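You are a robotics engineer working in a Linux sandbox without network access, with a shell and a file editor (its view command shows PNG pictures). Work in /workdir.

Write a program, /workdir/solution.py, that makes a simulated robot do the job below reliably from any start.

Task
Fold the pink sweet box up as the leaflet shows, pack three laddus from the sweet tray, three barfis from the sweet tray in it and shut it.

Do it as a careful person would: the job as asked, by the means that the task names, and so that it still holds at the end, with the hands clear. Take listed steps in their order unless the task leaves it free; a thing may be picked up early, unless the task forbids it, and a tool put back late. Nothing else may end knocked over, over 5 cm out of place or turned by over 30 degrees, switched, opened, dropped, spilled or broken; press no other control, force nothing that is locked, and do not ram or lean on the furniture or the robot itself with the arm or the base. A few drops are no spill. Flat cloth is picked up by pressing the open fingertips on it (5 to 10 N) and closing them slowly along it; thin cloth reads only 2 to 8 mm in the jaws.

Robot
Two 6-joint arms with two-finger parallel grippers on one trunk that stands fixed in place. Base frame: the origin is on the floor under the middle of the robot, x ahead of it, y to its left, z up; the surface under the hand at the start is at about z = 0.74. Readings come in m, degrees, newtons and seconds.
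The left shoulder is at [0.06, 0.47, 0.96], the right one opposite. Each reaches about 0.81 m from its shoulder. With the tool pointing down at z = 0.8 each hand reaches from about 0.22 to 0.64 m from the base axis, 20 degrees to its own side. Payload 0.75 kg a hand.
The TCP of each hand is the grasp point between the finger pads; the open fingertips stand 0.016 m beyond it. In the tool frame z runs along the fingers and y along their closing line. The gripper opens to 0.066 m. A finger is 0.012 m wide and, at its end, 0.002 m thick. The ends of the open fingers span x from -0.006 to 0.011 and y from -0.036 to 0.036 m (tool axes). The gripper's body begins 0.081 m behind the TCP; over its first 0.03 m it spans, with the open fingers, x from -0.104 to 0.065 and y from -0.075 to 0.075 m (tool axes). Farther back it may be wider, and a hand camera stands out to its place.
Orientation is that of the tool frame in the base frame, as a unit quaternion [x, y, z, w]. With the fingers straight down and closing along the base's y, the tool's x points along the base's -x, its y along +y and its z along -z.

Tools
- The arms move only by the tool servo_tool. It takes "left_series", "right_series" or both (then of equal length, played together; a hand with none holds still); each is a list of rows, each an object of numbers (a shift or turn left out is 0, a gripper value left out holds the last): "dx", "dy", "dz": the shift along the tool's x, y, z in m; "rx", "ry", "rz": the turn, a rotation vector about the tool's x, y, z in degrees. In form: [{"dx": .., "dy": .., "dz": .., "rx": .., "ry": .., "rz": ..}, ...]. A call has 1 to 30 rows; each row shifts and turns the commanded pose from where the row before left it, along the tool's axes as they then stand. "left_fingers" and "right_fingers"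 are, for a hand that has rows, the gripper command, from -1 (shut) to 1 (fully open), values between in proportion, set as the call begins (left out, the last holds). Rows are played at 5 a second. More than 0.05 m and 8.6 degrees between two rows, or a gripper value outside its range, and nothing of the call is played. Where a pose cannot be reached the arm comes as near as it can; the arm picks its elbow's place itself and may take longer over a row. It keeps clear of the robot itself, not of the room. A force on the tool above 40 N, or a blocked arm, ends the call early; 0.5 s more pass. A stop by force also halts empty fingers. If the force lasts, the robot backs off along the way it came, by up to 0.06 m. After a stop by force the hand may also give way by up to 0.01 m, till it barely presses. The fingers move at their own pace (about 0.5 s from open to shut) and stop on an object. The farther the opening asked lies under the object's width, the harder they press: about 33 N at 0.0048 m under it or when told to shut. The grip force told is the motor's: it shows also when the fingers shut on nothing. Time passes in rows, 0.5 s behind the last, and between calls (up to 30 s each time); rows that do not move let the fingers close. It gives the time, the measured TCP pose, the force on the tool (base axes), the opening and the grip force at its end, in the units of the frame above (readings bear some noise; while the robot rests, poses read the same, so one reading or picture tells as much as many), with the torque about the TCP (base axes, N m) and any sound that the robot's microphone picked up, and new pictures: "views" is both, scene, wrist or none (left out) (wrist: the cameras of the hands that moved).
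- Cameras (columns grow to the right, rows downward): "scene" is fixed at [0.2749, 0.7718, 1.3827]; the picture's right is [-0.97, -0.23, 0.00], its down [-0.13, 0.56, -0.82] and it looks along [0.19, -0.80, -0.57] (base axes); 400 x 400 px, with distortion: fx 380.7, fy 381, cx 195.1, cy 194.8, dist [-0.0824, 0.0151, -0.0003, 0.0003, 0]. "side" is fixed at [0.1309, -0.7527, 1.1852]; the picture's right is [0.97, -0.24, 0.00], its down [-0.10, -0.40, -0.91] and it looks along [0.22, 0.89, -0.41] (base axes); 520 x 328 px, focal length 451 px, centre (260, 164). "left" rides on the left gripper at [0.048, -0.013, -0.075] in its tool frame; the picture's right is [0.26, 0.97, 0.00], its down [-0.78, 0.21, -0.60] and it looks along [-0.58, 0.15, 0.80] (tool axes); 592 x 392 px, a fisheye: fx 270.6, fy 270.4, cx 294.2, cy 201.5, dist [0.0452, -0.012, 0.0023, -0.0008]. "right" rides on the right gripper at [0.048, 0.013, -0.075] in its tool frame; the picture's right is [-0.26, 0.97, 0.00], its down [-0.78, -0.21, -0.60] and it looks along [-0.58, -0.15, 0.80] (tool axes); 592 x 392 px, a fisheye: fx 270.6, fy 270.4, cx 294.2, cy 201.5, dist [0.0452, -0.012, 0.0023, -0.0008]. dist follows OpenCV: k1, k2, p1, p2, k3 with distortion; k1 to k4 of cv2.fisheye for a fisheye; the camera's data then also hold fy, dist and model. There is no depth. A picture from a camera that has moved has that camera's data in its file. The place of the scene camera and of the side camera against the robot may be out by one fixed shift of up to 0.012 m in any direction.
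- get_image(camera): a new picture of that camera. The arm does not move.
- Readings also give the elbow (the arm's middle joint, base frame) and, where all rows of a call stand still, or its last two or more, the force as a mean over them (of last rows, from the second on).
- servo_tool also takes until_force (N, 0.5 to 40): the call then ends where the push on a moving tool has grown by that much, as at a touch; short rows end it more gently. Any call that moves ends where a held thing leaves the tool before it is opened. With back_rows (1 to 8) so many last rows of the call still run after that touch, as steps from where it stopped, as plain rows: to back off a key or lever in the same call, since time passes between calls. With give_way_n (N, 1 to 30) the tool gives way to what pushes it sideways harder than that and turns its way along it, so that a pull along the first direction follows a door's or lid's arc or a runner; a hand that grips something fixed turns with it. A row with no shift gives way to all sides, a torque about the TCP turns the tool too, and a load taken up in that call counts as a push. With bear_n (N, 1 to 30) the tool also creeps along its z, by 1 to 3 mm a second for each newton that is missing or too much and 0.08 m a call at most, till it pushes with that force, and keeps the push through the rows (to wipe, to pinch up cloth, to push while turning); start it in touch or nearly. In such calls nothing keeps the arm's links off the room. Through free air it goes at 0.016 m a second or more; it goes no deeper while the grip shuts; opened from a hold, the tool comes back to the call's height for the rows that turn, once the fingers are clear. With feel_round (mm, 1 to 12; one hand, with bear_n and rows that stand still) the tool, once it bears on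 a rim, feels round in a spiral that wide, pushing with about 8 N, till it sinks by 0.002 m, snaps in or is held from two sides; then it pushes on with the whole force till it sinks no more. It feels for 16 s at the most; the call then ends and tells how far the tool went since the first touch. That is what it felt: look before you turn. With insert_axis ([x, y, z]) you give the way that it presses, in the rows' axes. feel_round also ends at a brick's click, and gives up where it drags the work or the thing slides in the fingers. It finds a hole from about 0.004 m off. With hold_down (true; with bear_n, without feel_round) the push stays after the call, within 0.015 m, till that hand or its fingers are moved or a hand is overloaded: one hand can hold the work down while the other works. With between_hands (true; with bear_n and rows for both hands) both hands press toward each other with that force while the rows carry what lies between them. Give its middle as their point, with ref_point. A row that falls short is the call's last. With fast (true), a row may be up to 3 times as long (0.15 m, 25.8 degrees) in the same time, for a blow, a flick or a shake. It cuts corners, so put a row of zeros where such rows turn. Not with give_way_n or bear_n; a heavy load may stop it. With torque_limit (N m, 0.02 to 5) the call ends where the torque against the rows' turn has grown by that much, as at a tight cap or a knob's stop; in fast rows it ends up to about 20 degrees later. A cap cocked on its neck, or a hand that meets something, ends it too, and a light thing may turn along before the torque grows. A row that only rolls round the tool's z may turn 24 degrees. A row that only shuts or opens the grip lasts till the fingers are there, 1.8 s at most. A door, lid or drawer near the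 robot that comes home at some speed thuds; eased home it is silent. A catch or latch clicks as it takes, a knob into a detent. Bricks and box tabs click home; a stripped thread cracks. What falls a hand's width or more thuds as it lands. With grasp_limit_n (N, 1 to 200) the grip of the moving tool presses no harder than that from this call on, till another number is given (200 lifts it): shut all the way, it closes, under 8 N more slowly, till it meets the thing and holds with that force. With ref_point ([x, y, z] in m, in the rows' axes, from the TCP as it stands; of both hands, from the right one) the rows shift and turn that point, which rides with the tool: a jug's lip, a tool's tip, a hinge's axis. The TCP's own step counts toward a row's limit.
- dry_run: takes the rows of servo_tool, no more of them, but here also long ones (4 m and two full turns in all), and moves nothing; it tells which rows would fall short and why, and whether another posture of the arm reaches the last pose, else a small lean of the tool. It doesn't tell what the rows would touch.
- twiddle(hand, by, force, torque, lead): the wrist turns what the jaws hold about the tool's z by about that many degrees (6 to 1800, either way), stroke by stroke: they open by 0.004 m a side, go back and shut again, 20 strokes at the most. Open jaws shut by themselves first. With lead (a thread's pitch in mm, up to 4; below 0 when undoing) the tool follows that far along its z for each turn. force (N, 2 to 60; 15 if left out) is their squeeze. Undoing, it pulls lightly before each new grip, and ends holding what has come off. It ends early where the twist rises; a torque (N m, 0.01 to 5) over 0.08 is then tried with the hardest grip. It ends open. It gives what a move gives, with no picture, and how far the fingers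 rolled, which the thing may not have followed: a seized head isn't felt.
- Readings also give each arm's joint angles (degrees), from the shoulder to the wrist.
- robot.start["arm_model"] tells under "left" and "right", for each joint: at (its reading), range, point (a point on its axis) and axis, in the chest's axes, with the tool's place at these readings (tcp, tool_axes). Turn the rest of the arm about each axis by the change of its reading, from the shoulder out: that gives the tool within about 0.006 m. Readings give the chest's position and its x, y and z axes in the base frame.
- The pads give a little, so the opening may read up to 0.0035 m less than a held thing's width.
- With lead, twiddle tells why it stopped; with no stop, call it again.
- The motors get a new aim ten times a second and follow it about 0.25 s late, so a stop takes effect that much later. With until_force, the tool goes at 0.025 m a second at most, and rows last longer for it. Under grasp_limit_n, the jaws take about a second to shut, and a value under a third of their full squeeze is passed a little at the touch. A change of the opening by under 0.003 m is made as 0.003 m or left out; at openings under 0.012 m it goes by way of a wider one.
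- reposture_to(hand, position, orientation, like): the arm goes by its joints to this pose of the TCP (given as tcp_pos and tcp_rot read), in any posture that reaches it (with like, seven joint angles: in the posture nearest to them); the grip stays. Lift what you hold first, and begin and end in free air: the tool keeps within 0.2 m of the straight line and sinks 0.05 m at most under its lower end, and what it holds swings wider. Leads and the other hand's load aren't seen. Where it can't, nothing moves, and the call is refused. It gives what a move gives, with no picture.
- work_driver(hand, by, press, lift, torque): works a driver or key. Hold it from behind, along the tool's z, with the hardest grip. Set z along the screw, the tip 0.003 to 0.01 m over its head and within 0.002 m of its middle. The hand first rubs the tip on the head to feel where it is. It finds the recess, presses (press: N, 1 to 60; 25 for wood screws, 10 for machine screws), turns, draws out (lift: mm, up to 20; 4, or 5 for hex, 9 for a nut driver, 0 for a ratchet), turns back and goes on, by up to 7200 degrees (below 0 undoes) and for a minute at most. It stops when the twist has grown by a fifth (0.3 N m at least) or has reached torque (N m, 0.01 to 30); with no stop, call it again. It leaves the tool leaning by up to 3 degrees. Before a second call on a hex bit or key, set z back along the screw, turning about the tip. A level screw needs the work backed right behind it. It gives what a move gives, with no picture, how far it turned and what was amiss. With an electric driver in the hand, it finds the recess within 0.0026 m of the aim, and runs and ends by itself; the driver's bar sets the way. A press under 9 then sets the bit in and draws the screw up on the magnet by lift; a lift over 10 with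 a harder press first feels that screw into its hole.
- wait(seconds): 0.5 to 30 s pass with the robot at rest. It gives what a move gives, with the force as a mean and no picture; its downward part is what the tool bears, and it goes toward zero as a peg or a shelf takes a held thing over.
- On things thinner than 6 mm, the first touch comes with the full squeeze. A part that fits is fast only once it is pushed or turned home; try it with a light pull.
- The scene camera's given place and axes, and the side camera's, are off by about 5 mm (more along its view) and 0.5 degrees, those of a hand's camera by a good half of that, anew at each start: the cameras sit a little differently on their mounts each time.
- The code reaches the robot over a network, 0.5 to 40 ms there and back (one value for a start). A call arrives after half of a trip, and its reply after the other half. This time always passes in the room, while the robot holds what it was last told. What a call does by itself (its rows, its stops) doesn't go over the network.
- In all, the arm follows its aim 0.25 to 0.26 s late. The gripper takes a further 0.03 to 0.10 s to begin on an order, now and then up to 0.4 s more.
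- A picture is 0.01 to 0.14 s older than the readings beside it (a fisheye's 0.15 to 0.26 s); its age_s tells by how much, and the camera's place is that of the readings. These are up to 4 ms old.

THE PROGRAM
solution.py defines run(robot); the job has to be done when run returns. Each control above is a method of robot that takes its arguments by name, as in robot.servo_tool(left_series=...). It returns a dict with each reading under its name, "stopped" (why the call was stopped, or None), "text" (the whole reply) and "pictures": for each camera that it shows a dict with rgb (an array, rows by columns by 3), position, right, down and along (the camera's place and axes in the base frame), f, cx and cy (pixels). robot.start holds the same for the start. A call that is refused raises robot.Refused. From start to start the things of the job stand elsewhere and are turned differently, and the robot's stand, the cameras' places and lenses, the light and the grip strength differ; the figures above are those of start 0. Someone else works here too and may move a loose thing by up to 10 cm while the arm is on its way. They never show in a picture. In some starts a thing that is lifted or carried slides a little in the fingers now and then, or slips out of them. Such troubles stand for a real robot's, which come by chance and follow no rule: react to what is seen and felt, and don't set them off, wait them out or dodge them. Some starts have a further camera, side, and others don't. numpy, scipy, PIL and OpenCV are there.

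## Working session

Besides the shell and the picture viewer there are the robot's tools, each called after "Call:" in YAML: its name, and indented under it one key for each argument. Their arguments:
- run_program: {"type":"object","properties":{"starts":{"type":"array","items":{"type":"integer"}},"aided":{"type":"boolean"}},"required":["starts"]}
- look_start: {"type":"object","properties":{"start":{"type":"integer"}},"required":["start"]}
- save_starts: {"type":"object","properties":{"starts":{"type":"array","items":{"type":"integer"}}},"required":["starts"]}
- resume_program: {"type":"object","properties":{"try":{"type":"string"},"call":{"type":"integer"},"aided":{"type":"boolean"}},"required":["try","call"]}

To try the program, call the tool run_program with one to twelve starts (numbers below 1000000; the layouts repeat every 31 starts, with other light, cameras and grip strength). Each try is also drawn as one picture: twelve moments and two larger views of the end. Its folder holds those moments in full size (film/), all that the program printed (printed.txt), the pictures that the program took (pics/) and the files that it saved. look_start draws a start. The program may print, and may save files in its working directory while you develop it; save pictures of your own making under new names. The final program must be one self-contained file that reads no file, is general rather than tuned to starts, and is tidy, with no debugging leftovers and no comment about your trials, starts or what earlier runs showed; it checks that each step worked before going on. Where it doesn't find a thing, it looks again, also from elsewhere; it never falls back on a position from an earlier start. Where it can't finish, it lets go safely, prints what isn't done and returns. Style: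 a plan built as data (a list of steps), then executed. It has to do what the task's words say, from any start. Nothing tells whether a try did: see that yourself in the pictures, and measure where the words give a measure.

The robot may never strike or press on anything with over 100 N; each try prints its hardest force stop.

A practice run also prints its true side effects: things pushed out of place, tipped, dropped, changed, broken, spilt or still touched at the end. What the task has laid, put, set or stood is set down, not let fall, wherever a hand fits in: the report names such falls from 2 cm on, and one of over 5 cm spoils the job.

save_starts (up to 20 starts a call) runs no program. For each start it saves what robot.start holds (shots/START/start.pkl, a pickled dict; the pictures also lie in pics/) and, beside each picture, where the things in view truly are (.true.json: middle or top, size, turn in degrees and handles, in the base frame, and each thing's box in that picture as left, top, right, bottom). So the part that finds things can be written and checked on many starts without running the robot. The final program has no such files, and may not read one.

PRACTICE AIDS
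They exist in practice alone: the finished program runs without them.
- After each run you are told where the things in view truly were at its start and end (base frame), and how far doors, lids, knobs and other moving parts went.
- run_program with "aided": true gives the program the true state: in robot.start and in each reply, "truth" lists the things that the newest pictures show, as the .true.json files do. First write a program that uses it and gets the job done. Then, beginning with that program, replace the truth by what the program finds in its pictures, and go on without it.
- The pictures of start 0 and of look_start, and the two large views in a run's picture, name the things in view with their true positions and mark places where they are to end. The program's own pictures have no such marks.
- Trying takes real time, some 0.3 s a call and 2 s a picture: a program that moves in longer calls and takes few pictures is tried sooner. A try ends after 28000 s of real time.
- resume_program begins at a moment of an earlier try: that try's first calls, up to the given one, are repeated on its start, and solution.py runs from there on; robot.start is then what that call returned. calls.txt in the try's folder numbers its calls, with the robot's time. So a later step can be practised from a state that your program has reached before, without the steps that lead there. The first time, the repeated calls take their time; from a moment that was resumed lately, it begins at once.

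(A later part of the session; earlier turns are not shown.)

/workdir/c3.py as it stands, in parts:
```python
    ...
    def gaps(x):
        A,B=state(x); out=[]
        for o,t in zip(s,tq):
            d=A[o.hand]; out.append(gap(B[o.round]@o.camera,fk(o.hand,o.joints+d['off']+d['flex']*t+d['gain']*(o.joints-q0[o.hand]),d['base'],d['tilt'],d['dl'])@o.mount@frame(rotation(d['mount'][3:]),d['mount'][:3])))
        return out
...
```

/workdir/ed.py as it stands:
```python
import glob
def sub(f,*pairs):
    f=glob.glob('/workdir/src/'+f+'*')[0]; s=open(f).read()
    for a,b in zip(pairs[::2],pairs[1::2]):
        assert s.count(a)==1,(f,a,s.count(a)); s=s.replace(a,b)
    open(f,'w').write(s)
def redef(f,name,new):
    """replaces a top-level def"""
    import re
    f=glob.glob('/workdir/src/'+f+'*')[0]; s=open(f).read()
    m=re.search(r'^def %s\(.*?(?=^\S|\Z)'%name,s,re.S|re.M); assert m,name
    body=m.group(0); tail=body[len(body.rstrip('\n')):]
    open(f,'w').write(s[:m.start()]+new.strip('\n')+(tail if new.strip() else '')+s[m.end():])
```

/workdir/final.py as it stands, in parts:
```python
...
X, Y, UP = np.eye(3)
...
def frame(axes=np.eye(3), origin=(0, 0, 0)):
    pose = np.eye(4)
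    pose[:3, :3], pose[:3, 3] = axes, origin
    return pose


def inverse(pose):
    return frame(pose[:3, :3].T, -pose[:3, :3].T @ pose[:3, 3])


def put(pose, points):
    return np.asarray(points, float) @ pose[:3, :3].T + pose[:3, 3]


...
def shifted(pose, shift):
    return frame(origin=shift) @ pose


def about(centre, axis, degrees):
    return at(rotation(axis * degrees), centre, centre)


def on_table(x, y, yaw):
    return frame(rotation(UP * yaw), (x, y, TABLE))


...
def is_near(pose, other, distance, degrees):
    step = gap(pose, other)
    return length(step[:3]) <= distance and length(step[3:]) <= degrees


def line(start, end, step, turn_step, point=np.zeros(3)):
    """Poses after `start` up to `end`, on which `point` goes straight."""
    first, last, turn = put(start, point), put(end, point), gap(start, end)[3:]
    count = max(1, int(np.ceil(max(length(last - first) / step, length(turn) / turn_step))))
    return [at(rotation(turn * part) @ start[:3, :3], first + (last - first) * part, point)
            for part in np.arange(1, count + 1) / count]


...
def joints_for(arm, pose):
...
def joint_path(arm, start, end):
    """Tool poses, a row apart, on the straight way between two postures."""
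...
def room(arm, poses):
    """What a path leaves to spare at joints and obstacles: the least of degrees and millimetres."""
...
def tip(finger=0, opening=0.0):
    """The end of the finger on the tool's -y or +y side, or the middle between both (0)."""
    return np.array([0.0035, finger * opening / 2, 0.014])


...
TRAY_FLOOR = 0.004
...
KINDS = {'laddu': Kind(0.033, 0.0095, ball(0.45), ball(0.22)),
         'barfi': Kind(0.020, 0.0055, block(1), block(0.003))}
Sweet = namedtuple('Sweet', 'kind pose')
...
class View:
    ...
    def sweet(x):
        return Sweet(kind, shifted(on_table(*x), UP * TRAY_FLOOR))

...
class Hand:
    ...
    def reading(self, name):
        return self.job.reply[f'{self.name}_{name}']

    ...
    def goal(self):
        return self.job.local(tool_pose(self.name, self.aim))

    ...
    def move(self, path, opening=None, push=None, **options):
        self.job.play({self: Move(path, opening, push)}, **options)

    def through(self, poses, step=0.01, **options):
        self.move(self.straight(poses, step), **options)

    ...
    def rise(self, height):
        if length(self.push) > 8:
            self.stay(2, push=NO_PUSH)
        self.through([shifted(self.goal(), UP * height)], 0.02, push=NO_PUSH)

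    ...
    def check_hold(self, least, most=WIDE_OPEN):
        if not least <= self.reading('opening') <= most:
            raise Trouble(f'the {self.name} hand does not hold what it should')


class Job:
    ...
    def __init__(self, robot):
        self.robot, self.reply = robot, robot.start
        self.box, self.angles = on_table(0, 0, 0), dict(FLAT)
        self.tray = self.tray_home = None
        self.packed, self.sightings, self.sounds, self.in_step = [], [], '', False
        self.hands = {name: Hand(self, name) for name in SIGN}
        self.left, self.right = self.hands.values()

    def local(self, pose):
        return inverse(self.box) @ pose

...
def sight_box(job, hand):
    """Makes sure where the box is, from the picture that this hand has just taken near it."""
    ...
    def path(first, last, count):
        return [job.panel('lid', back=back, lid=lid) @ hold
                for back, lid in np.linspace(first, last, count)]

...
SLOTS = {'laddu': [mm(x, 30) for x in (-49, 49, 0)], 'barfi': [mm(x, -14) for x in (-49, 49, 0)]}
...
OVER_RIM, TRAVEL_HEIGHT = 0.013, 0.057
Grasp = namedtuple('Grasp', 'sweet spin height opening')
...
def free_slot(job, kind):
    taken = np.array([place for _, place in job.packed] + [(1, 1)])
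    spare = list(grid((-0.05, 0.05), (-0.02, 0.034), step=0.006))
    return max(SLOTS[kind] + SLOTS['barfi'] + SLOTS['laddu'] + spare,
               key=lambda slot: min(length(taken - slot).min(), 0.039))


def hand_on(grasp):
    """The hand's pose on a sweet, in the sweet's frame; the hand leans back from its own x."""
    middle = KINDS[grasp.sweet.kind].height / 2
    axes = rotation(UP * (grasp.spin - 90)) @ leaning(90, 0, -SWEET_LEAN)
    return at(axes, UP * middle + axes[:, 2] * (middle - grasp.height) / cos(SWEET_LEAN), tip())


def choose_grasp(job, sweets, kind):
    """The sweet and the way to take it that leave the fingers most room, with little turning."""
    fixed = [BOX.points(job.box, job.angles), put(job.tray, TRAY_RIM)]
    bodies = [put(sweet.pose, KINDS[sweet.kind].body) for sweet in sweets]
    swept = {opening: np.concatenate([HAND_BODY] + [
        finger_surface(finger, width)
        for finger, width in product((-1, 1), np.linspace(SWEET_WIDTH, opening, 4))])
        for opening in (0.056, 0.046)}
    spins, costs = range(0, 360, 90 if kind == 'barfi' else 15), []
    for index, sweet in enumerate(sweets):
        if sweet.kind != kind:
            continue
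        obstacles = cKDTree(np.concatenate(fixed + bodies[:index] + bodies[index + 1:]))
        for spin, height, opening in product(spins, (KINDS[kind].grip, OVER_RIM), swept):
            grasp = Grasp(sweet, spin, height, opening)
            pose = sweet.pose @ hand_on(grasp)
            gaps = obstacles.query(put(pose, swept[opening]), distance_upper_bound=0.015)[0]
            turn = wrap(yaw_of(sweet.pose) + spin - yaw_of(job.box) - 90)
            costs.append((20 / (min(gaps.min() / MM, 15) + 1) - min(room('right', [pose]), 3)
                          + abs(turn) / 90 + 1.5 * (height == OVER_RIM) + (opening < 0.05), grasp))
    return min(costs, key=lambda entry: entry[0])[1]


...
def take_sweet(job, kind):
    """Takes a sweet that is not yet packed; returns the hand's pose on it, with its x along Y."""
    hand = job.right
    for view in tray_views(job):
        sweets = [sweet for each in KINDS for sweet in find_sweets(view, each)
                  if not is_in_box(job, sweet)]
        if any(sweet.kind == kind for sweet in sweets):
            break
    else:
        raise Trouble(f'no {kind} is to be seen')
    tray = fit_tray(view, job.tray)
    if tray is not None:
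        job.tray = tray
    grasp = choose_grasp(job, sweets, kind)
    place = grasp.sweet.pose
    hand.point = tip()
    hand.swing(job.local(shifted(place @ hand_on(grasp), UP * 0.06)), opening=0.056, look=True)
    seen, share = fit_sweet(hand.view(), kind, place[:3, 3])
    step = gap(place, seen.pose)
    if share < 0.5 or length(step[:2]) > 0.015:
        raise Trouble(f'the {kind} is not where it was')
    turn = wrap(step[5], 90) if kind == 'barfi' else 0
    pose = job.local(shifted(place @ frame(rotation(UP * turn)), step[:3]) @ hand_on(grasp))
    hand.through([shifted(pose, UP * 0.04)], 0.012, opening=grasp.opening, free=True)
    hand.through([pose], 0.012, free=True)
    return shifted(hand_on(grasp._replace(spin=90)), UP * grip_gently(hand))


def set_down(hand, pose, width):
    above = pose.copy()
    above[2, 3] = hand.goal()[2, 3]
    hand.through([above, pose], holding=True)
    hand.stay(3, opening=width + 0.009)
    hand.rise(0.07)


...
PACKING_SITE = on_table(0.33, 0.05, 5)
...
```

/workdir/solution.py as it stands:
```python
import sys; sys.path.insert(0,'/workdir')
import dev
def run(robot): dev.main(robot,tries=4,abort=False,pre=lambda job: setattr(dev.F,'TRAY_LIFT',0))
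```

```bash
cd /workdir && cat src/f_looking.py src/g_shifting.py && cat dev.py
```

```text
# --------------------------------------------------------------------------------------- looking

# The direction, in tool axes, in which a hand's camera sees best past the fingers.
CLEAR_SIGHT = unit([-0.40, 0, 0.92])
CAMERA_PLACE = np.array([0.048, 0, -0.075])
WORK_MIDDLE = np.array([0.35, 0.10, 0.77])

# Places of the left and the right camera: from which the box is watched, and out of the way.
WATCH_POSTS = (((0.28, 0.31, 1.03), (0.28, -0.15, 1.03)),
               ((0.25, 0.21, 1.10), (0.25, -0.04, 1.10)),
               ((0.36, 0.36, 1.06), (0.36, -0.12, 1.06)))
PARKING_POST = ((0.30, 0.42, 1.07), (0.30, -0.29, 1.07))

# Places of a hand's camera, and headings, from which the flat blank is sighted.
SURVEY_POSTS = {
    'left': (((0.24, 0.14, 1.08), 0), ((0.42, 0.30, 1.02), -110), ((0.33, 0.02, 1.00), 50),
             ((0.44, 0.14, 0.99), 100), ((0.30, 0.30, 0.97), -50)),
    'right': (((0.25, 0.00, 1.08), 10), ((0.44, -0.06, 1.04), 100), ((0.32, 0.05, 0.98), -30),
              ((0.34, -0.14, 1.00), 70), ((0.40, 0.03, 1.00), 140)),
}
OFFSET_SPREAD = np.radians([2, 1.5, 1.5, 4, 2, 4])
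MOUNT_SPREAD = np.repeat([0.003, 0.3], 3)
POSE_NOISE = np.repeat([0.0007, 0.15], 3)
Sighting = namedtuple('Sighting', 'hand joints mount camera weights round')


def aimed(eye, target, heading):
    """The pose of a hand whose camera sees the target from `eye`, its fingers toward `heading`."""
    away = -np.array([cos(heading), sin(heading), 0])
    axes = tool_axes(np.subtract(target, eye), away) @ tool_axes(CLEAR_SIGHT, X).T
    return at(axes, np.asarray(eye), CAMERA_PLACE)


def to_post(job, hand, post):
    pose = aimed(post[hand.name == 'right'], WORK_MIDDLE, 0)
    return Move(hand.by_joints(job.local(pose)), WIDE_OPEN)


def park(job, hand):
    job.play({hand: to_post(job, hand, PARKING_POST)}, free=True)


def watch(job, post=WATCH_POSTS[0]):
    hands = job.hands.values()
    job.play({hand: to_post(job, hand, post) for hand in hands}, free=True, look=True)
    for hand in hands:
        hand.watching = True
    return [hand.view() for hand in hands]


def level(pose):
    return on_table(*pose[:2, 3], yaw_of(pose))


def merit(fit):
    return fit.matched * fit.support


def inspect(job, doubts=()):
    """Takes both hands clear and finds the box, and the angles of the creases that are in doubt."""
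    for post in WATCH_POSTS:
        views = watch(job, post)
        fit = fit_box(views, level(job.box), job.angles, doubts)
        if not is_good(fit):
            poses = search_box(views, job.angles)
            rivals = [fit_box(views, pose, job.angles, doubts) for pose in poses]
            fit = max([fit, *rivals], key=merit)
        if is_good(fit):
            job.box, job.angles = fit.pose, fit.angles
            return
    raise Trouble('the box is not to be seen')


def sight_box(job, hand):
    """Makes sure where the box is, from the picture that this hand has just taken near it."""
    views = [hand.view()]
    fit, rival = (fit_edges(views, BOX, pose, job.angles, loose_creases(job.angles),
                            (16, 10, 6, 4, 3), (0.005, 1.5))
                  for pose in (job.box, *fit_area(views, BOX, job.angles, [job.box], 0.008)))
    if merit(rival) > 1.15 * merit(fit):
        fit = rival
    if is_good(fit, 0.38 if fit.matched > 120 else 0.45) and is_near(fit.pose, job.box, 0.012, 6):
        job.box = fit.pose
    elif not any(each.is_busy() for each in job.hands.values()):
        raise Trouble('the box is not where it was')


def approach(job, hand, pose, opening):
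    """Takes a hand to a pose and looks from there; the other one, if it is idle, makes way."""
    moves = {other: to_post(job, other, PARKING_POST)
             for other in job.hands.values() if other.watching and other is not hand}
    job.play({**moves, hand: Move(hand.by_joints(pose), opening)}, free=True, look=True)


def hover(job, hand, pose, opening):
    """Takes a hand to a pose near the box, as the box is seen from there."""
    approach(job, hand, pose, opening)
    sight_box(job, hand)
    if not is_near(hand.goal(), pose, 0.004, 2):
        hand.through([pose], free=True, look=True)


def find_blank(job):
    """Finds the flat blank roughly, with cameras that are not yet calibrated."""
    for post in (None, *WATCH_POSTS):
        pictures = job.reply.get('pictures', {}).values()
        views = watch(job, post) if post else [View(one, camera_pose(one)) for one in pictures]
        fits = [fit_camera(view, pose) for view in views for pose in search_box([view], FLAT)]
        fits = [fit for fit in fits if is_good(fit) and fit.matched >= 80]
        if fits:
            job.box = max(fits, key=merit).pose
            return
    raise Trouble('the blank is not to be seen')


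def sight_blank(job, hand, number):
    """Sightings of the blank from several postures, with the camera's pose in the box's frame."""
    sightings, middle = [], put(job.box, BLANK_MIDDLE)
    for eye, heading in SURVEY_POSTS[hand.name]:
        poses = [aimed(eye, middle, heading + turn) for turn in (0, 25, -25, 50, -50)]
        for pose in [pose for pose in poses if room(hand.name, [pose]) > 0][:1]:
            approach(job, hand, job.local(pose), WIDE_OPEN)
            fit = fit_camera(hand.view(), job.box)
            if is_good(fit) and fit.matched >= 60:
                spread = 4 * np.linalg.inv(fit.information)[3:, 3:] + np.diag(POSE_NOISE ** 2)
                sightings.append(Sighting(hand.name, hand.joints() - hand.offsets,
                                          hand.told_mount(), inverse(fit.pose) @ fit.cameras[0],
                                          np.linalg.cholesky(np.linalg.inv(spread)).T, number))
    park(job, hand)
    return sightings


def solve_arms(sightings, box):
    """Joint offsets and camera mounts that fit all sightings, the box's last pose, the misfit."""
    rounds = sightings[-1].round + 1

    def state(x):
        arms = {name: (part[:6] * OFFSET_SPREAD, frame(rotation(part[9:] * MOUNT_SPREAD[3:]),
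                                                       part[6:9] * MOUNT_SPREAD[:3]))
                for name, part in zip(SIGN, x[:24].reshape(2, 12))}
        return arms, [on_table(*place) for place in x[24:].reshape(rounds, 3) * [MM, MM, 1]]

    def misses(x):
        arms, boxes = state(x)
        return np.concatenate([x[:24]] + [
            one.weights @ gap(boxes[one.round] @ one.camera, tool_pose(
                one.hand, one.joints + arms[one.hand][0]) @ one.mount @ arms[one.hand][1])
            for one in sightings])

    places = np.tile([*box[:2, 3] / MM, yaw_of(box)], (rounds, 1))
    for one in sightings:
        seen = tool_pose(one.hand, one.joints) @ one.mount @ inverse(one.camera)
        places[one.round] = *seen[:2, 3] / MM, yaw_of(seen)
    rough = least_squares(misses, np.r_[np.zeros(24), places.ravel()])
    fine = least_squares(misses, rough.x, loss='soft_l1', f_scale=2)
    arms, boxes = state(fine.x)
    return arms, boxes[-1], np.sqrt(np.mean(fine.fun[24:] ** 2))


def survey(job):
    """Calibrates both arms on the flat blank, which must have lain still meanwhile."""
    number = job.sightings[-1].round + 1 if job.sightings else 0
    if not job.sightings:
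        find_blank(job)
    park(job, job.right)
    new = [sight_blank(job, hand, number) for hand in job.hands.values()]
    if min(map(len, new)) < 3:
        raise Trouble('the blank was not seen often enough')
    sightings = job.sightings + new[0] + new[1]
    arms, box, misfit = solve_arms(sightings, job.box)
    if misfit > 2.5:
        raise Trouble('the pictures of the blank do not agree')
    job.sightings, job.box = sightings, box
    for name, hand in job.hands.items():
        hand.aim = hand.aim - hand.offsets + arms[name][0]
        hand.offsets, hand.mount = arms[name]
# -------------------------------------------------------------------------- bringing the box about

WORK_RIGHT_EDGE = -0.085
WALL_GRIP_HEIGHT = 22
FRONT_WALL_MIDDLE = -65.6


def kept_clear(job, pose):
    """This pose of the box, shifted so that it keeps off the leaflet and the tray."""
    x, y, _ = BOX.points(pose, job.angles).T
    return shifted(pose, (min(LEAFLET_FOOT - x.max(), 0), max(WORK_RIGHT_EDGE - y.min(), 0), 0))


def blank_spot(place):
    """The spot nearest to this place where a fingertip stands well on the flat blank."""
    spots = grid((-0.125, 0.125), (-0.15, 0.27), (0, 0), step=0.005)[::2]
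    spots = spots[np.any([panel.outside(spots) < -0.009 for panel in BOX.panels.values()], axis=0)]
    return spots[length(spots - place).argmin()] + UP * 0.0033


def pressing_pose(job, hand, place, motions):
    """A pose that presses on the blank near this place and can follow its motions; else None."""
    spot, halfway = blank_spot(place), job.box @ motions[len(motions) // 2]
    inward = unit(put(inverse(halfway), SHOULDER[hand.name])[:2] - spot[:2])
    for lean, spin in product((12, 22, 3, 32), (0, 30, -30)):
        axes = leaning(np.degrees(np.arctan2(inward[1], inward[0])) + spin, *inward * lean)
        pose = at(axes, spot, low_corner(axes))
        stages = (np.eye(4), *motions[::3], motions[-1])
        if room(hand.name, [job.box @ motion @ pose for motion in stages]) > 0:
            return pose
    return None


def two_presses(job, motions):
    """Poses in which both hands press on the blank, well apart; None if there are none."""
    halfway = job.box @ motions[len(motions) // 2]
    toward = unit((put(inverse(halfway), SHOULDER['right']) - BLANK_MIDDLE) * [1, 1, 0])
    for spread, turn in product((0.125, 0.105, 0.15), (0, 25, -25)):
        arm = rotation(UP * turn) @ toward * spread
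        poses = {hand: pressing_pose(job, hand, BLANK_MIDDLE + arm * hand.sign, motions)
                 for hand in job.hands.values()}
        if all(pose is not None for pose in poses.values()) and all(
                arms_apart(*(job.box @ motion @ pose for pose in poses.values())) > 0.03
                for motion in (np.eye(4), motions[-1])):
            return poses
    return None


def plan_stroke(job, site):
    """Motions of the flat blank toward its site, and the poses of the hands that press on it."""
    def motions_with(turn):
        goal = at(rotation(UP * (yaw_of(job.box) + turn)), put(site, BLANK_MIDDLE), BLANK_MIDDLE)
        return line(np.eye(4), job.local(kept_clear(job, goal)), 0.006, 1.5, BLANK_MIDDLE)

    turn = wrap(yaw_of(site) - yaw_of(job.box))
    for most in (48, 30, 15):
        motions = motions_with(turn / (abs(turn) // most + 1))
        poses = two_presses(job, motions)
        if poses is not None:
            return motions, poses
    motions = motions_with(0)
    pose = pressing_pose(job, job.left, BLANK_MIDDLE, motions)
    if pose is None:
        raise Trouble('the blank is out of reach')
    return motions, {job.left: pose}


def slide_blank(job, site):
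    """Fingertips press on the flat blank and take it along."""
    press = 12
    motions, poses = plan_stroke(job, site)
    for hand, pose in poses.items():
        hand.point = low_corner(pose[:3, :3])
        hover(job, hand, shifted(pose, UP * 0.07), 0)
        hand.through([pose])
        hand.stay(3, push=-UP * press)
    moves = {}
    for hand in poses:
        path = [motion @ hand.goal() for motion in motions]
        ahead = np.diff([put(pose, hand.point) for pose in (hand.goal(), *path)], axis=0)
        friction = 0.35 * ahead / (length(ahead)[:, None] + 1e-4)
        moves[hand] = Move(path, None, press * (friction - UP))
    job.play(moves)
    job.box = job.box @ motions[-1]
    job.play({hand: Move([hand.goal()] * 2, None, NO_PUSH) for hand in poses})
    job.play({hand: Move(hand.straight([shifted(hand.goal(), UP * 0.07)], 0.02)) for hand in poses})


def wall_pose(wall, spin, tilt=0):
    if wall == 'front':
        return at(leaning(spin, tilt, 0), mm(0, FRONT_WALL_MIDDLE, WALL_GRIP_HEIGHT), tip())
    return at(leaning(spin, 0, tilt), mm(92 * SIGN[wall.split()[0]], 0, WALL_GRIP_HEIGHT), tip())


def take_wall(job, hand, wall, pose):
    """Pinches a standing wall from above; a side that leans out is drawn upright."""
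    hand.point = tip()
    outward = X * np.sign(pose[0, 3]) * 0.035 * cos(job.angles[wall]) * (wall != 'front')
    hover(job, hand, shifted(pose, outward + UP * 0.063), 0.038)
    hand.through([shifted(pose, outward), pose], free=wall == 'front')
    hand.grip(0.001, 0.014)


def reachable_part(arm, poses):
    """How many of these poses the arm can go through, one after the other."""
    return next((index for index in range(len(poses))
                 if room(arm, poses[max(index - 1, 0):index + 1]) < 0), len(poses))


def shift_box(job, site):
    """Takes the box by a wall as far toward its site as one grip allows."""
    route = [kept_clear(job, pose) for pose in line(job.box, site, 0.008, 2.5)]
    route = [job.box, *line(job.box, route[0], 0.008, 2.5), *route[1:]]
    if job.angles['inner'] > 70:
        grips = product(job.hands.values(), ['front'], (0, 15, -15), (180, 0))
    else:
        walls = [wall for wall in ('right side', 'left side') if job.angles[wall] > 55]
        grips = product(job.hands.values(), walls, (0, 15, -15), (-90, 90))
    options = [(hand, wall, wall_pose(wall, spin, tilt)) for hand, wall, tilt, spin in grips]
    parts = [reachable_part(hand.name, [place @ pose for place in route])
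             for hand, _, pose in options]
    if max(parts, default=0) < min(len(route), 5):
        raise Trouble('the box is out of reach')
    hand, wall, pose = options[np.argmax(parts)]
    take_wall(job, hand, wall, pose)
    route, held = route[1:max(parts)], hand.goal()
    hand.move([job.local(place) @ held for place in route])
    job.box = route[-1]
    hand.let_go(0.03, 0.06)


def bring(job, site):
    """Moves the box to this site, unless its lid lies over the walls."""
    tolerance = (0.022, 9) if job.packed else (0.012, 5)
    for _ in range(8):
        if is_near(job.box, site, *tolerance) or job.angles['back'] + job.angles['lid'] > 125:
            return
        if max(job.angles.values()) > 55:
            shift_box(job, site)
        else:
            slide_blank(job, site)
        inspect(job)
    raise Trouble('the box does not get to its place')
"""practice harness: logs, compares with the truth, saves states; the program itself is final.py"""
import sys,os,pickle,glob,time,traceback,json
import numpy as np
import final as F
from final import *
NAMES={'front wall':'front','wall top':'top','inner wall':'inner','back wall':'back','lid flap':'tuck','left lid wing':'left wing','right lid wing':'right wing'}
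SHORT={'left side':'sL','right side':'sR','front':'fr','top':'top','inner':'in','back':'bk','lid':'lid','tuck':'tk','left front ear':'feL','right front ear':'feR','left back ear':'beL','right back ear':'beR','left wing':'wL','right wing':'wR'}
class S: n=0; box=None; ang={}; tray=None; sweets=[]; job=None; step=-1; last={}; log=None; dump=None; pics={}; fresh={}; tilt=0; z=0; verbose=False
def log(*a):
    if S.log is None: S.log=open('log.txt','w')
    print(*a,file=S.log,flush=True)
def tag():
    st=[f.name for f in traceback.extract_stack() if f.filename.endswith('final.py')]
    return '>'.join(s for s in st if s not in('run','attempt','perform','verify','carry_out','move','through','play','stay','call','<genexpr>','<lambda>','approach','<listcomp>'))
def truth(r):
    th=r.get('truth')
    if not th: return ''
    out=''; S.fresh={}
    for e in th:
        if e['name']=='pink sweet box':
            S.box=on_table(*e['centre'][:2],e['yaw']); S.tilt=e['tilt']; t='[%d,%d,%d,%d%s]'%(*np.round(np.array(e['centre'])*1e3),e['yaw'],',t%s'%e['tilt'] if e['tilt'] else '')
            if t!=S.last.get('b'): out+=t
            S.last['b']=t
        elif e['name']=='sweet tray': S.tray=on_table(*e['centre'][:2],e['yaw'])
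        elif 'now' in e and e['name'].startswith('pink'):
            n=e['name'][15:]; n=NAMES.get(n,n); S.fresh[n]=e['now']
            if abs(e['now']-S.last.get(n,0))>=1.5: out+=' %s%d'%(SHORT[n],round(e['now'])); S.last[n]=e['now']
            S.ang[n]=e['now']
    S.sweets=[e for e in th if e['name'] in KINDS]
    return out
class Proxy:
    def __init__(s,robot): s.r=robot; s.start=robot.start; s.Refused=robot.Refused
    def __getattr__(s,name):
        def call(**k):
            try: r=getattr(s.r,name)(**k)
            except s.Refused as e: log('REFUSED',name,tag(),e); raise
            S.n+=1; out=[]
            for c,p in (r.get('pictures') or {}).items(): p['file']='%s/pics/%03d_%s.png'%(os.getcwd(),S.n,c)
            job=S.job; old=job.reply; job.reply=r
            for h in job.hands.values():
                if h.name+'_series' in k:
                    e=h.miss()*1e3; f=np.array(r[h.name+'_wrist_force'])@job.box[:3,:3]
                    out+=['%s%d e%.1f,%.1f,%.1f F%.0f,%.0f,%.0f o%.1f/%.0f'%(h.name[0].upper(),len(k[h.name+'_series']),*e,*f,r[h.name+'_opening']*1e3,r[h.name+'_grip_force'])]
                    if np.abs(e).max()>35 or S.verbose: out+=['\n      JOINTS',r[h.name+'_joint angles'],'cmd',np.round(np.degrees(joints_for(h.name,h.command)),1),np.round(h.command[:3,3]*1e3,1),'aim',np.round(np.degrees(h.aim),1),'read',r[h.name+'_tcp_pos'],'\n      TEXT',' '.join(l for l in r['text'].splitlines() if not l.startswith(('left_','right_','chest','truth')))[:500],'\n     ']
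            job.reply=old
            extra={a[:30]:str(b)[:110] for a,b in r.items() if not a.startswith(('left_','right_','chest','stopped ')) and a not in('text','truth','pictures','clock') and b and 'allow' not in a and 'so far' not in a}
            log(S.n,'%.0fs'%r['clock'],tag(),*out,truth(r),extra or '')
            return r
        return call
def err(T,Tt,period=360):
    if Tt is None or T is None: return ''
    return 'err %.1f,%.1f,%.1f'%(*(T[:2,3]-Tt[:2,3])*1e3,wrap(yaw_of(T)-yaw_of(Tt),period))
def pz(T): return '(%.0f,%.0f,%.1f)'%(*T[:2,3]*1e3,yaw_of(T))
def vdump(kind,views,**k):
    if S.dump is None: S.dump=open('vision.pkl','wb')
    pickle.dump(dict(kind=kind,n=S.n,step=S.step,tag=tag(),views=[({a:b for a,b in v.lens.items() if a!='rgb'},v.pose,[f.astype('f4') for f in v.fingers]) for v in views],tbox=S.box,tang=dict(S.ang),fresh=dict(S.fresh),ttray=S.tray,sweets=S.sweets,**k),S.dump); S.dump.flush()
def wrapf(name):
    def deco(w):
        f=getattr(F,name); setattr(F,name,lambda *a,**k:w(f,*a,**k))
    return deco
@wrapf('fit_box')
def _(f,views,pose,angles,doubts):
    t=time.process_time(); fit=f(views,pose,angles,doubts); vdump('box',views,pose=pose,angles=dict(angles),doubts=doubts,fit=tuple(fit)); ranges=[n for d in doubts for n in d]
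    log('   fit_box',pz(fit.pose),err(fit.pose,S.box),'m%d s%.2f'%(fit.matched,fit.support),*['%s %.0f/%s'%(SHORT[n],fit.angles[n],S.fresh.get(n,'?')) for n in ranges],'%.1fs'%(time.process_time()-t)); return fit
@wrapf('fit_edges')
def _(f,views,shape,pose,angles,*a):
    fit=f(views,shape,pose,angles,*a); caller=sys._getframe(2).f_code.co_name
    if caller=='<genexpr>':
        S.fits.append(fit)
        if len(S.fits)==1: vdump('edges',views,shape=shape.colour,pose=pose,angles=dict(angles),args=a,caller='sight_box',fit=tuple(fit))
    elif caller not in('fit_box',):
        vdump('edges',views,shape=shape.colour,pose=pose,angles=dict(angles),args=a,caller=caller,fit=tuple(fit))
        if caller!='fit_camera': log('   ',caller,pz(fit.pose),'moved %.1f,%.1f,%.1f'%(*gap(pose,fit.pose)[:2]*1e3,gap(pose,fit.pose)[5]),err(fit.pose,S.box) if shape is BOX else err(fit.pose,S.tray,180),'m%d s%.2f'%(fit.matched,fit.support))
        else: log('    fit_camera',pz(fit.pose),'m%d s%.2f'%(fit.matched,fit.support))
    return fit
def serr(sw):
    c=[e for e in S.sweets if e['name']==sw.kind]
    if not c: return ''
    e=min(c,key=lambda e:length(np.array(e['centre'][:2])-sw.pose[:2,3])); return '%.1f,%.1f'%tuple((sw.pose[:2,3]-e['centre'][:2])*1e3)+(',%.0f'%wrap(yaw_of(sw.pose)-e['yaw'],90) if sw.kind=='barfi' else '')
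@wrapf('find_sweets')
def _(f,view,kind):
    r=f(view,kind); vdump('sweets',[view],what=kind); log('    find',kind,*[pz(s.pose)+serr(s) for s in r]); return r
@wrapf('fit_sweet')
def _(f,view,kind,place):
    r=f(view,kind,place)
    if sys._getframe(2).f_code.co_name!='find_sweets': vdump('sweet',[view],what=kind,place=place); log('    fit',kind,pz(r[0].pose),serr(r[0]),'%.2f'%r[1])
    return r
@wrapf('solve_arms')
def _(f,sightings,box):
    r=f(sightings,box); pickle.dump((sightings,box,S.box),open('sightings%d.pkl'%sightings[-1].round,'wb'))
    for n,(o,m) in r[0].items(): log('    cal',n,np.round(np.degrees(o),2),np.round(m[:3,3]*1e3,1),np.round(gap(np.eye(4),m)[3:],2))
    log('    cal box',pz(r[1]),err(r[1],S.box),'misfit %.2f'%r[2],len(sightings)); return r
@wrapf('follow_box')
def _(f,job,hand,hold):
    b=job.box; f(job,hand,hold); log('    follow_box',err(b,S.box),'->',err(job.box,S.box))
@wrapf('sight_box')
def _(f,job,hand):
    b=job.box; S.fits=[]
    try: f(job,hand)
    finally: log('    sight_box',pz(job.box),'moved %.1f,%.1f,%.1f'%(*gap(b,job.box)[:2]*1e3,gap(b,job.box)[5]),err(job.box,S.box),*['m%d s%.2f'%(x.matched,x.support) for x in S.fits[:1 if abs(F.merit(S.fits[1])/(F.merit(S.fits[0])+1e-9)-1)<.15 else 2]])
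@wrapf('stand_back')
def _(f,job):
    e=sys.exc_info()[1]
    if isinstance(e,(ValueError,LookupError)): log('!! BUG',traceback.format_exc()[-600:])
    f(job)
_init=F.Trouble.__init__
def _ti(s,*a): _init(s,*a); log('!! TROUBLE',*a,tag())
F.Trouble.__init__=_ti
def key(r): return np.r_[r['clock']/1e3,r['left_tcp_pos'],r['right_tcp_pos']]
def save(job,label):
    r,rep=job.robot,job.reply; job.robot=job.reply=None
    pickle.dump((key(rep),S.n,S.step,label,job,S.ang,S.box,S.tray),open('state_%03d.pkl'%S.n,'wb')); job.robot,job.reply=r,rep
def restore(robot,load=None):
    best=pickle.load(open('/workdir/runs/'+load,'rb')) if load else None
    for f in [] if load else sorted(glob.glob('/workdir/runs/*/state_*.pkl'),reverse=True)[:3000]:
        try: st=pickle.load(open(f,'rb'))
        except Exception: continue
        if np.abs(st[0]-key(robot.start)).max()<.0006: best=st; log('resumed',f); break
    _,S.n,S.step,_,job,S.ang,S.box,S.tray=best
    for k,v in vars(Job(robot)).items():
        if not hasattr(job,k): setattr(job,k,v)
    for h in job.hands.values(): h.watching=getattr(h,'watching',True)
    job.robot,job.reply=robot,robot.start; job.in_step=not load
    return job
class Done(BaseException): pass
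def main(robot,stop=99,tries=None,hook=None,load=None,n=0,pre=None,step=None,abort=True):
    rb=Proxy(robot); first=0; truth(robot.start)
    if tries: F.TRIES=tries
    for c,p in (robot.start.get('pictures') or {}).items(): p['file']='%s/pics/000_%s.png'%(os.getcwd(),c)
    if robot.start['clock']>0.5: job=restore(rb,load); first=S.step if step is None else step; S.n=n or S.n
    else: job=Job(rb)
    S.job=job; co=F.carry_out; idx={id(s):i for i,s in enumerate(F.PLAN)}
    if hook: return hook(job)
    if pre: pre(job)
    def carry_out(_,step,*a):
        i=idx.get(id(step),S.step)
        if i<first: return None
        if i==len(F.PLAN)-1 and S.step<i-1 and abort: raise Done
        if i>=stop: raise Done
        S.step=i; save(job,step.name); log('=== %d %s @%d'%(i,step.name,S.n)); return co(job,step,*a)
    F.carry_out=carry_out
    try: F.run(rb)
    except Done: S.step=stop; save(job,'stop')
    except Exception: log('!! CRASH',traceback.format_exc()); print('crashed')
    log('END',S.n,'%.0fs'%job.reply['clock'],'cpu %.0f'%time.process_time(),{SHORT[k]:round(v) for k,v in S.ang.items()})
@wrapf('choose_grasp')
def _(f,job,sweets,kind):
    t=time.process_time(); g=f(job,sweets,kind); log('    grasp',kind,np.round(put(inverse(job.tray),g.sweet.pose[:3,3])[:2]*1e3),g[1:],'%.1fs'%(time.process_time()-t)); return g
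```

```bash
cd /workdir && cat > exp/carry.py <<'E'
import sys; sys.path.insert(0,'/workdir')
from final import *
rng=np.random.default_rng(0)
box=PACKING_SITE
out=[]
for i in range(400):
    x,y=rng.uniform(.32,.54),rng.uniform(-.27,-.13); spin=rng.uniform(0,360)
    sw=Sweet('barfi',on_table(x,y,0)@frame(origin=UP*TRAY_FLOOR)) if 'Sweet' in globals() else None
    g=Grasp(sw,spin,KINDS['barfi'].grip,0.056)
    pose=sw.pose@hand_on(g)
    if room('right',[pose])<0: continue
    a=shifted(pose,UP*(TRAVEL_HEIGHT-TRAY_FLOOR))
    slot=SLOTS['barfi'][i%3]
    b=box@shifted(hand_on(g._replace(spin=90)),np.r_[slot,TRAVEL_HEIGHT])
    st=line(a,b,.018,6,tip())
    jp=joint_path('right',joints_for('right',a),joints_for('right',b))
    z0=put(a,tip())[2]
    zs=[put(p,tip())[2]-z0 for p in jp]
    tilt=[np.degrees(np.arccos(np.clip((p@inverse(pose))[2,2],-1,1))) for p in jp]
    out.append((x,y,spin,room('right',[a,*st]),room('right',[a,*jp]),min(zs)*1e3,max(zs)*1e3,max(tilt),len(st),len(jp)))
o=np.array(out); np.set_printoptions(precision=2,suppress=True,linewidth=150)
print(len(o)); print('straight neg',(o[:,3]<-3).sum(),'joint neg',(o[:,4]<-3).sum())
print('dip',np.percentile(o[:,5],[0,5,50,100]),'rise',np.percentile(o[:,6],[50,95,100]),'tilt',np.percentile(o[:,7],[50,95,100]))
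print(o[o[:,3]<-3][:25])
E
grep -n "Sweet = \|^KINDS\|TRAY_FLOOR =" -A2 final.py | head -20; python3 exp/carry.py
```

```text
383:TRAY_FLOOR = 0.004
384-TRAY_RIM = TRAY.panels['rim'].rim_points(0.002)[0] * 0.985 + UP * TRAY.height
385-
--
397:KINDS = {'laddu': Kind(0.033, 0.0095, ball(0.45), ball(0.22)),
398-         'barfi': Kind(0.020, 0.0055, block(1), block(0.003))}
399:Sweet = namedtuple('Sweet', 'kind pose')
400-
401-
345
straight neg 116 joint neg 0
dip [-11.58 -11.38  -6.59  -0.  ] rise [-0.    1.18  5.09] tilt [12.19 32.36 34.08]
[[   0.46   -0.23   14.75 -265.9    14.36   -4.01   -0.     33.56   18.     39.  ]
 [   0.53   -0.16    0.99 -264.74   26.93   -6.01   -0.     32.     18.     37.  ]
 [   0.39   -0.21   10.2  -263.28   14.34   -4.48   -0.     32.17   15.     38.  ]
 [   0.46   -0.22  359.   -263.58   21.48   -5.82   -0.     31.25   17.     37.  ]
 [   0.43   -0.15  336.26 -262.43   28.3    -9.15   -0.     27.46   20.     33.  ]
 [   0.34   -0.15  283.36 -261.61   18.1   -10.92   -0.     18.05   29.     26.  ]
 [   0.37   -0.15   21.08 -262.64   16.4    -4.54   -0.     32.19   13.     40.  ]
 [   0.5    -0.24   18.73 -265.86    2.49   -3.39   -0.     33.53   17.     39.  ]
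 [   0.41   -0.18  358.23 -262.82   18.1    -5.94   -0.     30.     17.     37.  ]
 [   0.43   -0.2   282.88 -262.04   28.3   -11.52   -0.     20.29   29.     27.  ]
 [   0.52   -0.13    5.29 -264.71   25.25   -5.7    -0.     32.32   17.     37.  ]
 [   0.51   -0.13  344.6  -263.24   18.1    -8.36   -0.     28.76   19.     35.  ]
 [   0.35   -0.13  320.38 -261.69   24.62  -10.49   -0.     23.55   23.     31.  ]
 [   0.44   -0.21  335.17 -262.57   24.62   -8.38   -0.     27.84   20.     34.  ]
 [   0.49   -0.2   334.48 -263.21   24.62   -8.65   -0.     28.13   21.     33.  ]
 [   0.4    -0.21  347.78 -262.17   18.1    -6.22   -0.     28.78   18.     36.  ]
 [   0.41   -0.14   15.5  -263.45   20.41   -5.31   -0.     32.39   14.     39.  ]
 [   0.5    -0.21  298.73 -262.88   18.1   -10.95   -0.     22.96   27.     28.  ]
 [   0.53   -0.25  311.32 -263.03   18.1    -9.91   -0.     25.62   24.     30.  ]
 [   0.43   -0.13  279.25 -262.04   20.54  -11.38   -0.     18.98   30.     27.  ]
 [   0.39   -0.23  310.72 -262.18   18.1    -9.06   -0.     23.77   25.     31.  ]
 [   0.44   -0.26  353.5  -262.85   18.1    -4.85   -0.     30.54   17.     37.  ]
 [   0.45   -0.27  278.15 -262.29   24.62  -11.24   -0.     20.53   30.     26.  ]
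 [   0.45   -0.19  346.47 -263.04   24.62   -7.64   -0.     29.21   19.     35.  ]
 [   0.36   -0.22   22.64 -263.73    9.11   -1.63    0.73   32.38   15.     40.  ]]
```

```bash
cd /workdir && cat > /tmp/e.py <<'E'
import sys; sys.path.insert(0,'/workdir')
from ed import *
redef('i','pack','''
def carrying_way(job, over_tray, other):
    """Poses from over the tray to another one; the sweet turns the way that the wrist allows."""
    turn = gap(over_tray, other)[5]
    long_way = [about(put(over_tray, tip()), UP, (turn - 360 * np.sign(turn)) * part) @ over_tray
                for part in (1 / 3, 2 / 3)]

    def lack(way):
        path = [pose for leg in zip(way, way[1:]) for pose in line(*leg, 0.03, 15)]
        return max(-room('right', [job.box @ pose for pose in (way[0], *path)]), 3)

    return min([over_tray, other], [over_tray, *long_way, other], key=lack)


def pack(job, kind):
    """Carries a sweet into the box; if anything is amiss on the way, it goes back to the tray."""
    hand = job.right
    grasp = take_sweet(job, kind)
    width, source = hand.reading('opening'), job.box @ hand.goal()
    over_tray = shifted(source, UP * (TRAVEL_HEIGHT - TRAY_FLOOR))
    place = shifted(grasp, np.r_[free_slot(job, kind), CARD])
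    try:
        way = carrying_way(job, job.local(over_tray), shifted(place, UP * (TRAVEL_HEIGHT - CARD)))
        hand.through(way, 0.018, free=True, holding=True, look=True)
        hand.check_hold(0.7 * width)
        sight_box(job, hand)
        set_down(hand, place, width)
    except Trouble:
        if abs(hand.reading('opening') - width) < 0.006:
            hand.move([hand.pose()])
            hand.rise(job.local(over_tray)[2, 3] - hand.pose()[2, 3])
            hand.through(carrying_way(job, job.local(over_tray), hand.goal())[::-1], holding=True)
            set_down(hand, job.local(source), width)
        raise
''')
sub('i','''    above = pose.copy()
    above[2, 3] = hand.goal()[2, 3]
    hand.through([above, pose], holding=True)
''','''    above = pose.copy()
    above[2, 3] = hand.goal()[2, 3]
    hand.through([above, pose], holding=True)
''',
'''            costs.append((20 / (min(gaps.min() / MM, 15) + 1) - min(room('right', [pose]), 3)
                          + abs(turn) / 90 + 1.5 * (height == OVER_RIM) + (opening < 0.05), grasp))
''','''            tries = sum(is_near(pose, other, 0.015, 25) for other in job.grasps_tried)
            costs.append((20 / (min(gaps.min() / MM, 15) + 1) - min(room('right', [pose]), 3)
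                          + abs(turn) / 90 + 1.5 * (height == OVER_RIM) + (opening < 0.05)
                          + 2 * tries, grasp))
''',
'''    place = grasp.sweet.pose
    hand.point = tip()
''','''    place = grasp.sweet.pose
    job.grasps_tried.append(place @ hand_on(grasp))
    hand.point = tip()
''')
sub('e','''        self.packed, self.sightings, self.sounds, self.in_step = [], [], '', False
''','''        self.sightings, self.packed, self.grasps_tried = [], [], []
        self.sounds, self.in_step = '', False
''')
E
python3 /tmp/e.py && ./stub "tries=4,abort=False" && cat solution.py && grep -n "=== 2[0-2]\|=== 19" runs/081_start39/log.txt runs/081_start56/log.txt
```

```text
import sys; sys.path.insert(0,'/workdir')
import dev
def run(robot): dev.main(robot,tries=4,abort=False)
runs/081_start39/log.txt:499:=== 19 pack barfi number 2 @353
runs/081_start39/log.txt:520:=== 20 pack barfi number 3 @363
runs/081_start39/log.txt:673:=== 22 put the tray back @455
runs/081_start56/log.txt:530:=== 19 pack barfi number 2 @357
runs/081_start56/log.txt:555:=== 20 pack barfi number 3 @367
runs/081_start56/log.txt:724:=== 22 put the tray back @459
```

Call:
resume_program:
  try: "081_start39"
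  call: 363
  aided: true

```text
start 39: the program ran to its end; ended at 1022 s after 44 calls; force stops 0; side effects: none; picture: runs/082_start39/film.png
truly, at the start (base frame, m): pink sweet box middle [0.32, 0.178, 0.741], turned -76.0 degrees; laddu middle [0.49, -0.004, 0.76], turned 157.0 degrees; pink sweet box inside top [0.322, 0.178, 0.743], turned -76.0 degrees; laddu middle [0.473, -0.077, 0.76], turned 117.0 degrees; laddu middle [0.456, -0.15, 0.76], turned 77.0 degrees; barfi middle [0.547, -0.095, 0.754], turned -12.0 degrees; barfi middle [0.564, -0.022, 0.754], turned -7.0 degrees; barfi middle [0.53, -0.168, 0.754], turned -17.0 degrees; pink sweet box front wall middle [0.231, 0.155, 0.741], turned to -0.0 degrees (shut 90.0, open 0.0); pink sweet box right side middle [0.348, 0.067, 0.741], turned to 0.0 degrees (shut 90.0, open 0.0); pink sweet box back wall middle [0.409, 0.2, 0.741], turned to -0.0 degrees (shut 90.0, open 0.0); pink sweet box wall top middle [0.206, 0.149, 0.741], turned to -0.0 degrees (shut 90.0, open 0.0); pink sweet box right front ear middle [0.256, 0.044, 0.741], turned to -0.0 degrees (shut 90.0, open 0.0); pink sweet box right back ear middle [0.436, 0.089, 0.741], turned to 0.0 degrees (shut 90.0, open 0.0); pink sweet box inner wall middle [0.181, 0.143, 0.741], turned to 0.0 degrees (shut 90.0, open 0.0); pink sweet box left side middle [0.293, 0.288, 0.741], turned to 0.0 degrees (shut 90.0, open 0.0)
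truly, at the end (base frame, m): pink sweet box middle [0.324, 0.069, 0.741], turned 6.0 degrees; laddu middle [0.272, 0.097, 0.759], turned 6.0 degrees; pink sweet box inside top [0.324, 0.071, 0.743], turned 6.0 degrees; laddu middle [0.37, 0.104, 0.759], turned 51.0 degrees; laddu middle [0.322, 0.099, 0.759], turned 101.0 degrees; barfi middle [0.273, 0.052, 0.753], turned -89.0 degrees; barfi middle [0.376, 0.062, 0.753], turned -86.0 degrees; barfi middle [0.325, 0.051, 0.753], turned 6.0 degrees; pink sweet box wall top middle [0.331, 0.004, 0.787], turned to 87.4 degrees (shut 90.0, open 0.0); pink sweet box right front ear middle [0.393, 0.01, 0.764], turned to 89.6 degrees (shut 90.0, open 0.0); pink sweet box front wall middle [0.331, 0.0, 0.764], turned to 89.4 degrees (shut 90.0, open 0.0); pink sweet box inner wall middle [0.33, 0.007, 0.765], turned to 91.7 degrees (shut 90.0, open 0.0); pink sweet box lid flap middle [0.33, 0.012, 0.767], turned to 86.4 degrees (shut 90.0, open 0.0); sweet tray middle [0.511, -0.08, 0.747], turned -13.0 degrees; pink sweet box left front ear middle [0.268, -0.002, 0.764], turned to 89.6 degrees (shut 90.0, open 0.0); pink sweet box lid middle [0.323, 0.076, 0.786], turned to 93.2 degrees (shut 90.0, open 0.0)
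truly, parts that move: pink sweet box front wall turns from 90 (shut) to 0 (open) degrees: -0 at the start, -0 to 90.7 on the way, 89.4 at the end; pink sweet box right side turns from 90 (shut) to 0 (open) degrees: 0 at the start, 0 to 137.3 on the way, 89 at the end; pink sweet box back wall turns from 90 (shut) to 0 (open) degrees: -0 at the start, -0.6 to 90.7 on the way, 87.3 at the end; pink sweet box wall top turns from 90 (shut) to 0 (open) degrees: -0 at the start, -0 to 93.9 on the way, 87.4 at the end; pink sweet box right front ear turns from 90 (shut) to 0 (open) degrees: -0 at the start, -5.9 to 139.3 on the way, 89.6 at the end; pink sweet box right back ear turns from 90 (shut) to 0 (open) degrees: 0 at the start, -5.9 to 143.6 on the way, 89.4 at the end; pink sweet box inner wall turns from 90 (shut) to 0 (open) degrees: 0 at the start, 0 to 110.3 on the way, 91.7 at the end; pink sweet box left side turns from 90 (shut) to 0 (open) degrees: 0 at the start, 0 to 138.3 on the way, 90.5 at the end
The box is folded, packed and shut.
```

```bash
cd /workdir && sed -n 1,40p runs/082_start39/log.txt | cut -c1-200; cat tb
```

```text
resumed /workdir/runs/081_start39/state_363.pkl
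=== 20 pack barfi number 3 @363
364 914s pack>take_sweet>tray_views R15 e1.9,0.7,2.1 F0,1,-0 o66.0/0  lid40 
    find laddu (325,75,0.0)0.7,0.3 (374,78,0.0)0.7,-1.4
    find barfi (522,-192,108.0)4.1,-0.8,2 (377,37,-4.0)1.8,1.5,-8
    fit_tray (438,-196,-88.8) moved -0.5,0.7,-0.2 err 1.1,-0.9,0.2 m93 s0.75
    fit_tray (438,-196,-88.8) moved -0.5,0.7,-0.2 err 1.1,-0.9,0.2 m93 s0.75
    grasp barfi [-2. 84.] (270, 0.0055, 0.056) 0.0s
365 921s pack>take_sweet>swing R29 e-0.3,0.0,0.9 F0,0,2 o55.9/0  
    fit barfi (522,-192,17.0) 3.7,-0.8,1 0.92
366 922s pack>take_sweet R2 e0.8,-1.3,1.1 F-0,1,1 o55.9/0  
367 923s pack>take_sweet R4 e1.2,0.9,1.1 F-1,-0,3 o56.1/0  
368 925s pack>take_sweet>grip_gently R6 e1.9,-1.1,0.8 F-1,-2,7 o35.0/6  
369 931s pack R30 e146.7,-252.3,-1.1 F-1,-1,0 o35.0/3 
      JOINTS [33.6, 70.4, 0.0, 22.4, -5.8, 112.0, -12.9] cmd [ 58.8  41.8  73.3  12.   49.2 135. ] [329.5  35.1 827.3] aim [ 57.5  42.6  74.3  14.2  49.5 134.9] read [0.5024, -0.1984, 0.8096] 
      TEXT clock: 931.4 right joints allow a turn about the tool's z of: [180.0, -160.0] 
       
370 937s pack R26 e-1.4,1.0,-3.1 F1,0,-1 o35.0/3  beL87 
    sight_box (330,46,4.8) moved 0.8,0.0,0.1 err 4.2,0.8,-0.2 m70 s0.95
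371 939s pack>set_down R7 e-1.7,-2.2,0.7 F-0,-1,1 o35.0/4  bk40 
372 940s pack>set_down R3 e-2.3,-1.2,0.2 F-1,-3,1 o44.0/0 [327,45,741,5] 
373 942s pack>set_down>rise R4 e-1.1,-1.2,-2.2 F0,0,-1 o44.0/0 [326,45,741,5] 
374 943s count_packed>hover R4 e-0.0,-0.9,-0.9 F-1,-0,-1 o66.0/0  
    sight_box (330,46,4.7) moved -0.1,0.0,-0.1 err 4.1,0.8,-0.3 m128 s0.97
    find laddu (328,76,0.0)3.0,0.8 (279,72,0.0)4.3,-0.7 (376,79,0.0)2.7,-0.2
    find barfi (279,29,0.0)3.6,0.5,0 (383,37,0.0)3.8,0.5,-4 (331,28,8.0)3.6,0.5,3
=== 21 shut the box @374
375 945s shut_lid>stop_front>hover R6 e0.3,-1.9,0.8 F3,2,-1 o59.0/0  
    sight_box (331,46,4.7) moved 0.6,0.7,-0.0 err 4.6,1.4,-0.3 m173 s0.90
376 947s shut_lid>stop_front R6 e-0.2,-1.1,-0.5 F-2,-2,1 o59.0/0 [326,47,741,5] 
377 950s shut_lid>hover L11 e2.8,0.3,-0.3 F-1,1,1 o66.0/0  wR103 
    sight_box (332,47,4.5) moved 1.7,0.2,-0.2 err 6.3,-0.4,-0.5 m39 s0.95 m36 s0.86
378 951s shut_lid L5 e1.9,0.2,0.9 F-2,1,1 o66.0/0 [326,48,741,5] 
379 954s shut_lid L9 e-4.1,-2.8,0.5 F-1,1,2 o66.0/0  lid48 bk72 beR88 
380 956s shut_lid L7 e-0.1,1.4,-0.9 F0,3,-1 o66.0/0 [327,47,741,4] bk90 lid61 beR90 
381 959s shut_lid R15 e0.5,-0.3,-0.7 F-2,-2,1 o49.9/0 [326,45,741,4] beL90 
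382 961s shut_lid L7 e0.3,-1.6,1.8 F1,5,-1 o66.0/0 R7 e1.5,-0.5,0.2 F-1,-7,2 o49.9/0 [328,41,741,5] tk117 bk83 lid66 
383 962s shut_lid L3 e0.4,-2.7,4.1 F-1,4,7 o66.0/0 R3 e-1.8,3.0,1.0 F1,-3,1 o49.9/0 [328,40,741,5] tk124 bk85 lid74 
384 963s shut_lid L2 e0.2,-3.4,4.7 F-0,4,7 o66.0/0 R2 e-2.8,3.2,1.3 F-0,-2,0 o49.9/0  lid80 
385 964s shut_lid L3 e-2.4,-0.1,-3.4 F1,-1,3 o66.0/0 R3 e-1.7,1.4,-0.2 F2,2,-2 o49.9/0 [327,39,741,5] bk87 tk91 lid87 
#!/bin/bash
# troubles and repeated steps of runs matching $1
for d in /workdir/runs/$1*; do echo "## $(basename $d) $(grep -a '^END' $d/log.txt | cut -c1-22)"; awk '/^=== /{s=$2} /!!|REFUSED|Error|stopped|heard.*thud/{if($0!~/held thing left.*/||s!=12) print s": "$0}' $d/log.txt | grep -av "^[0-9]*: [0-9]* .*'stopped'" | cut -c1-${2:-170}; done
```

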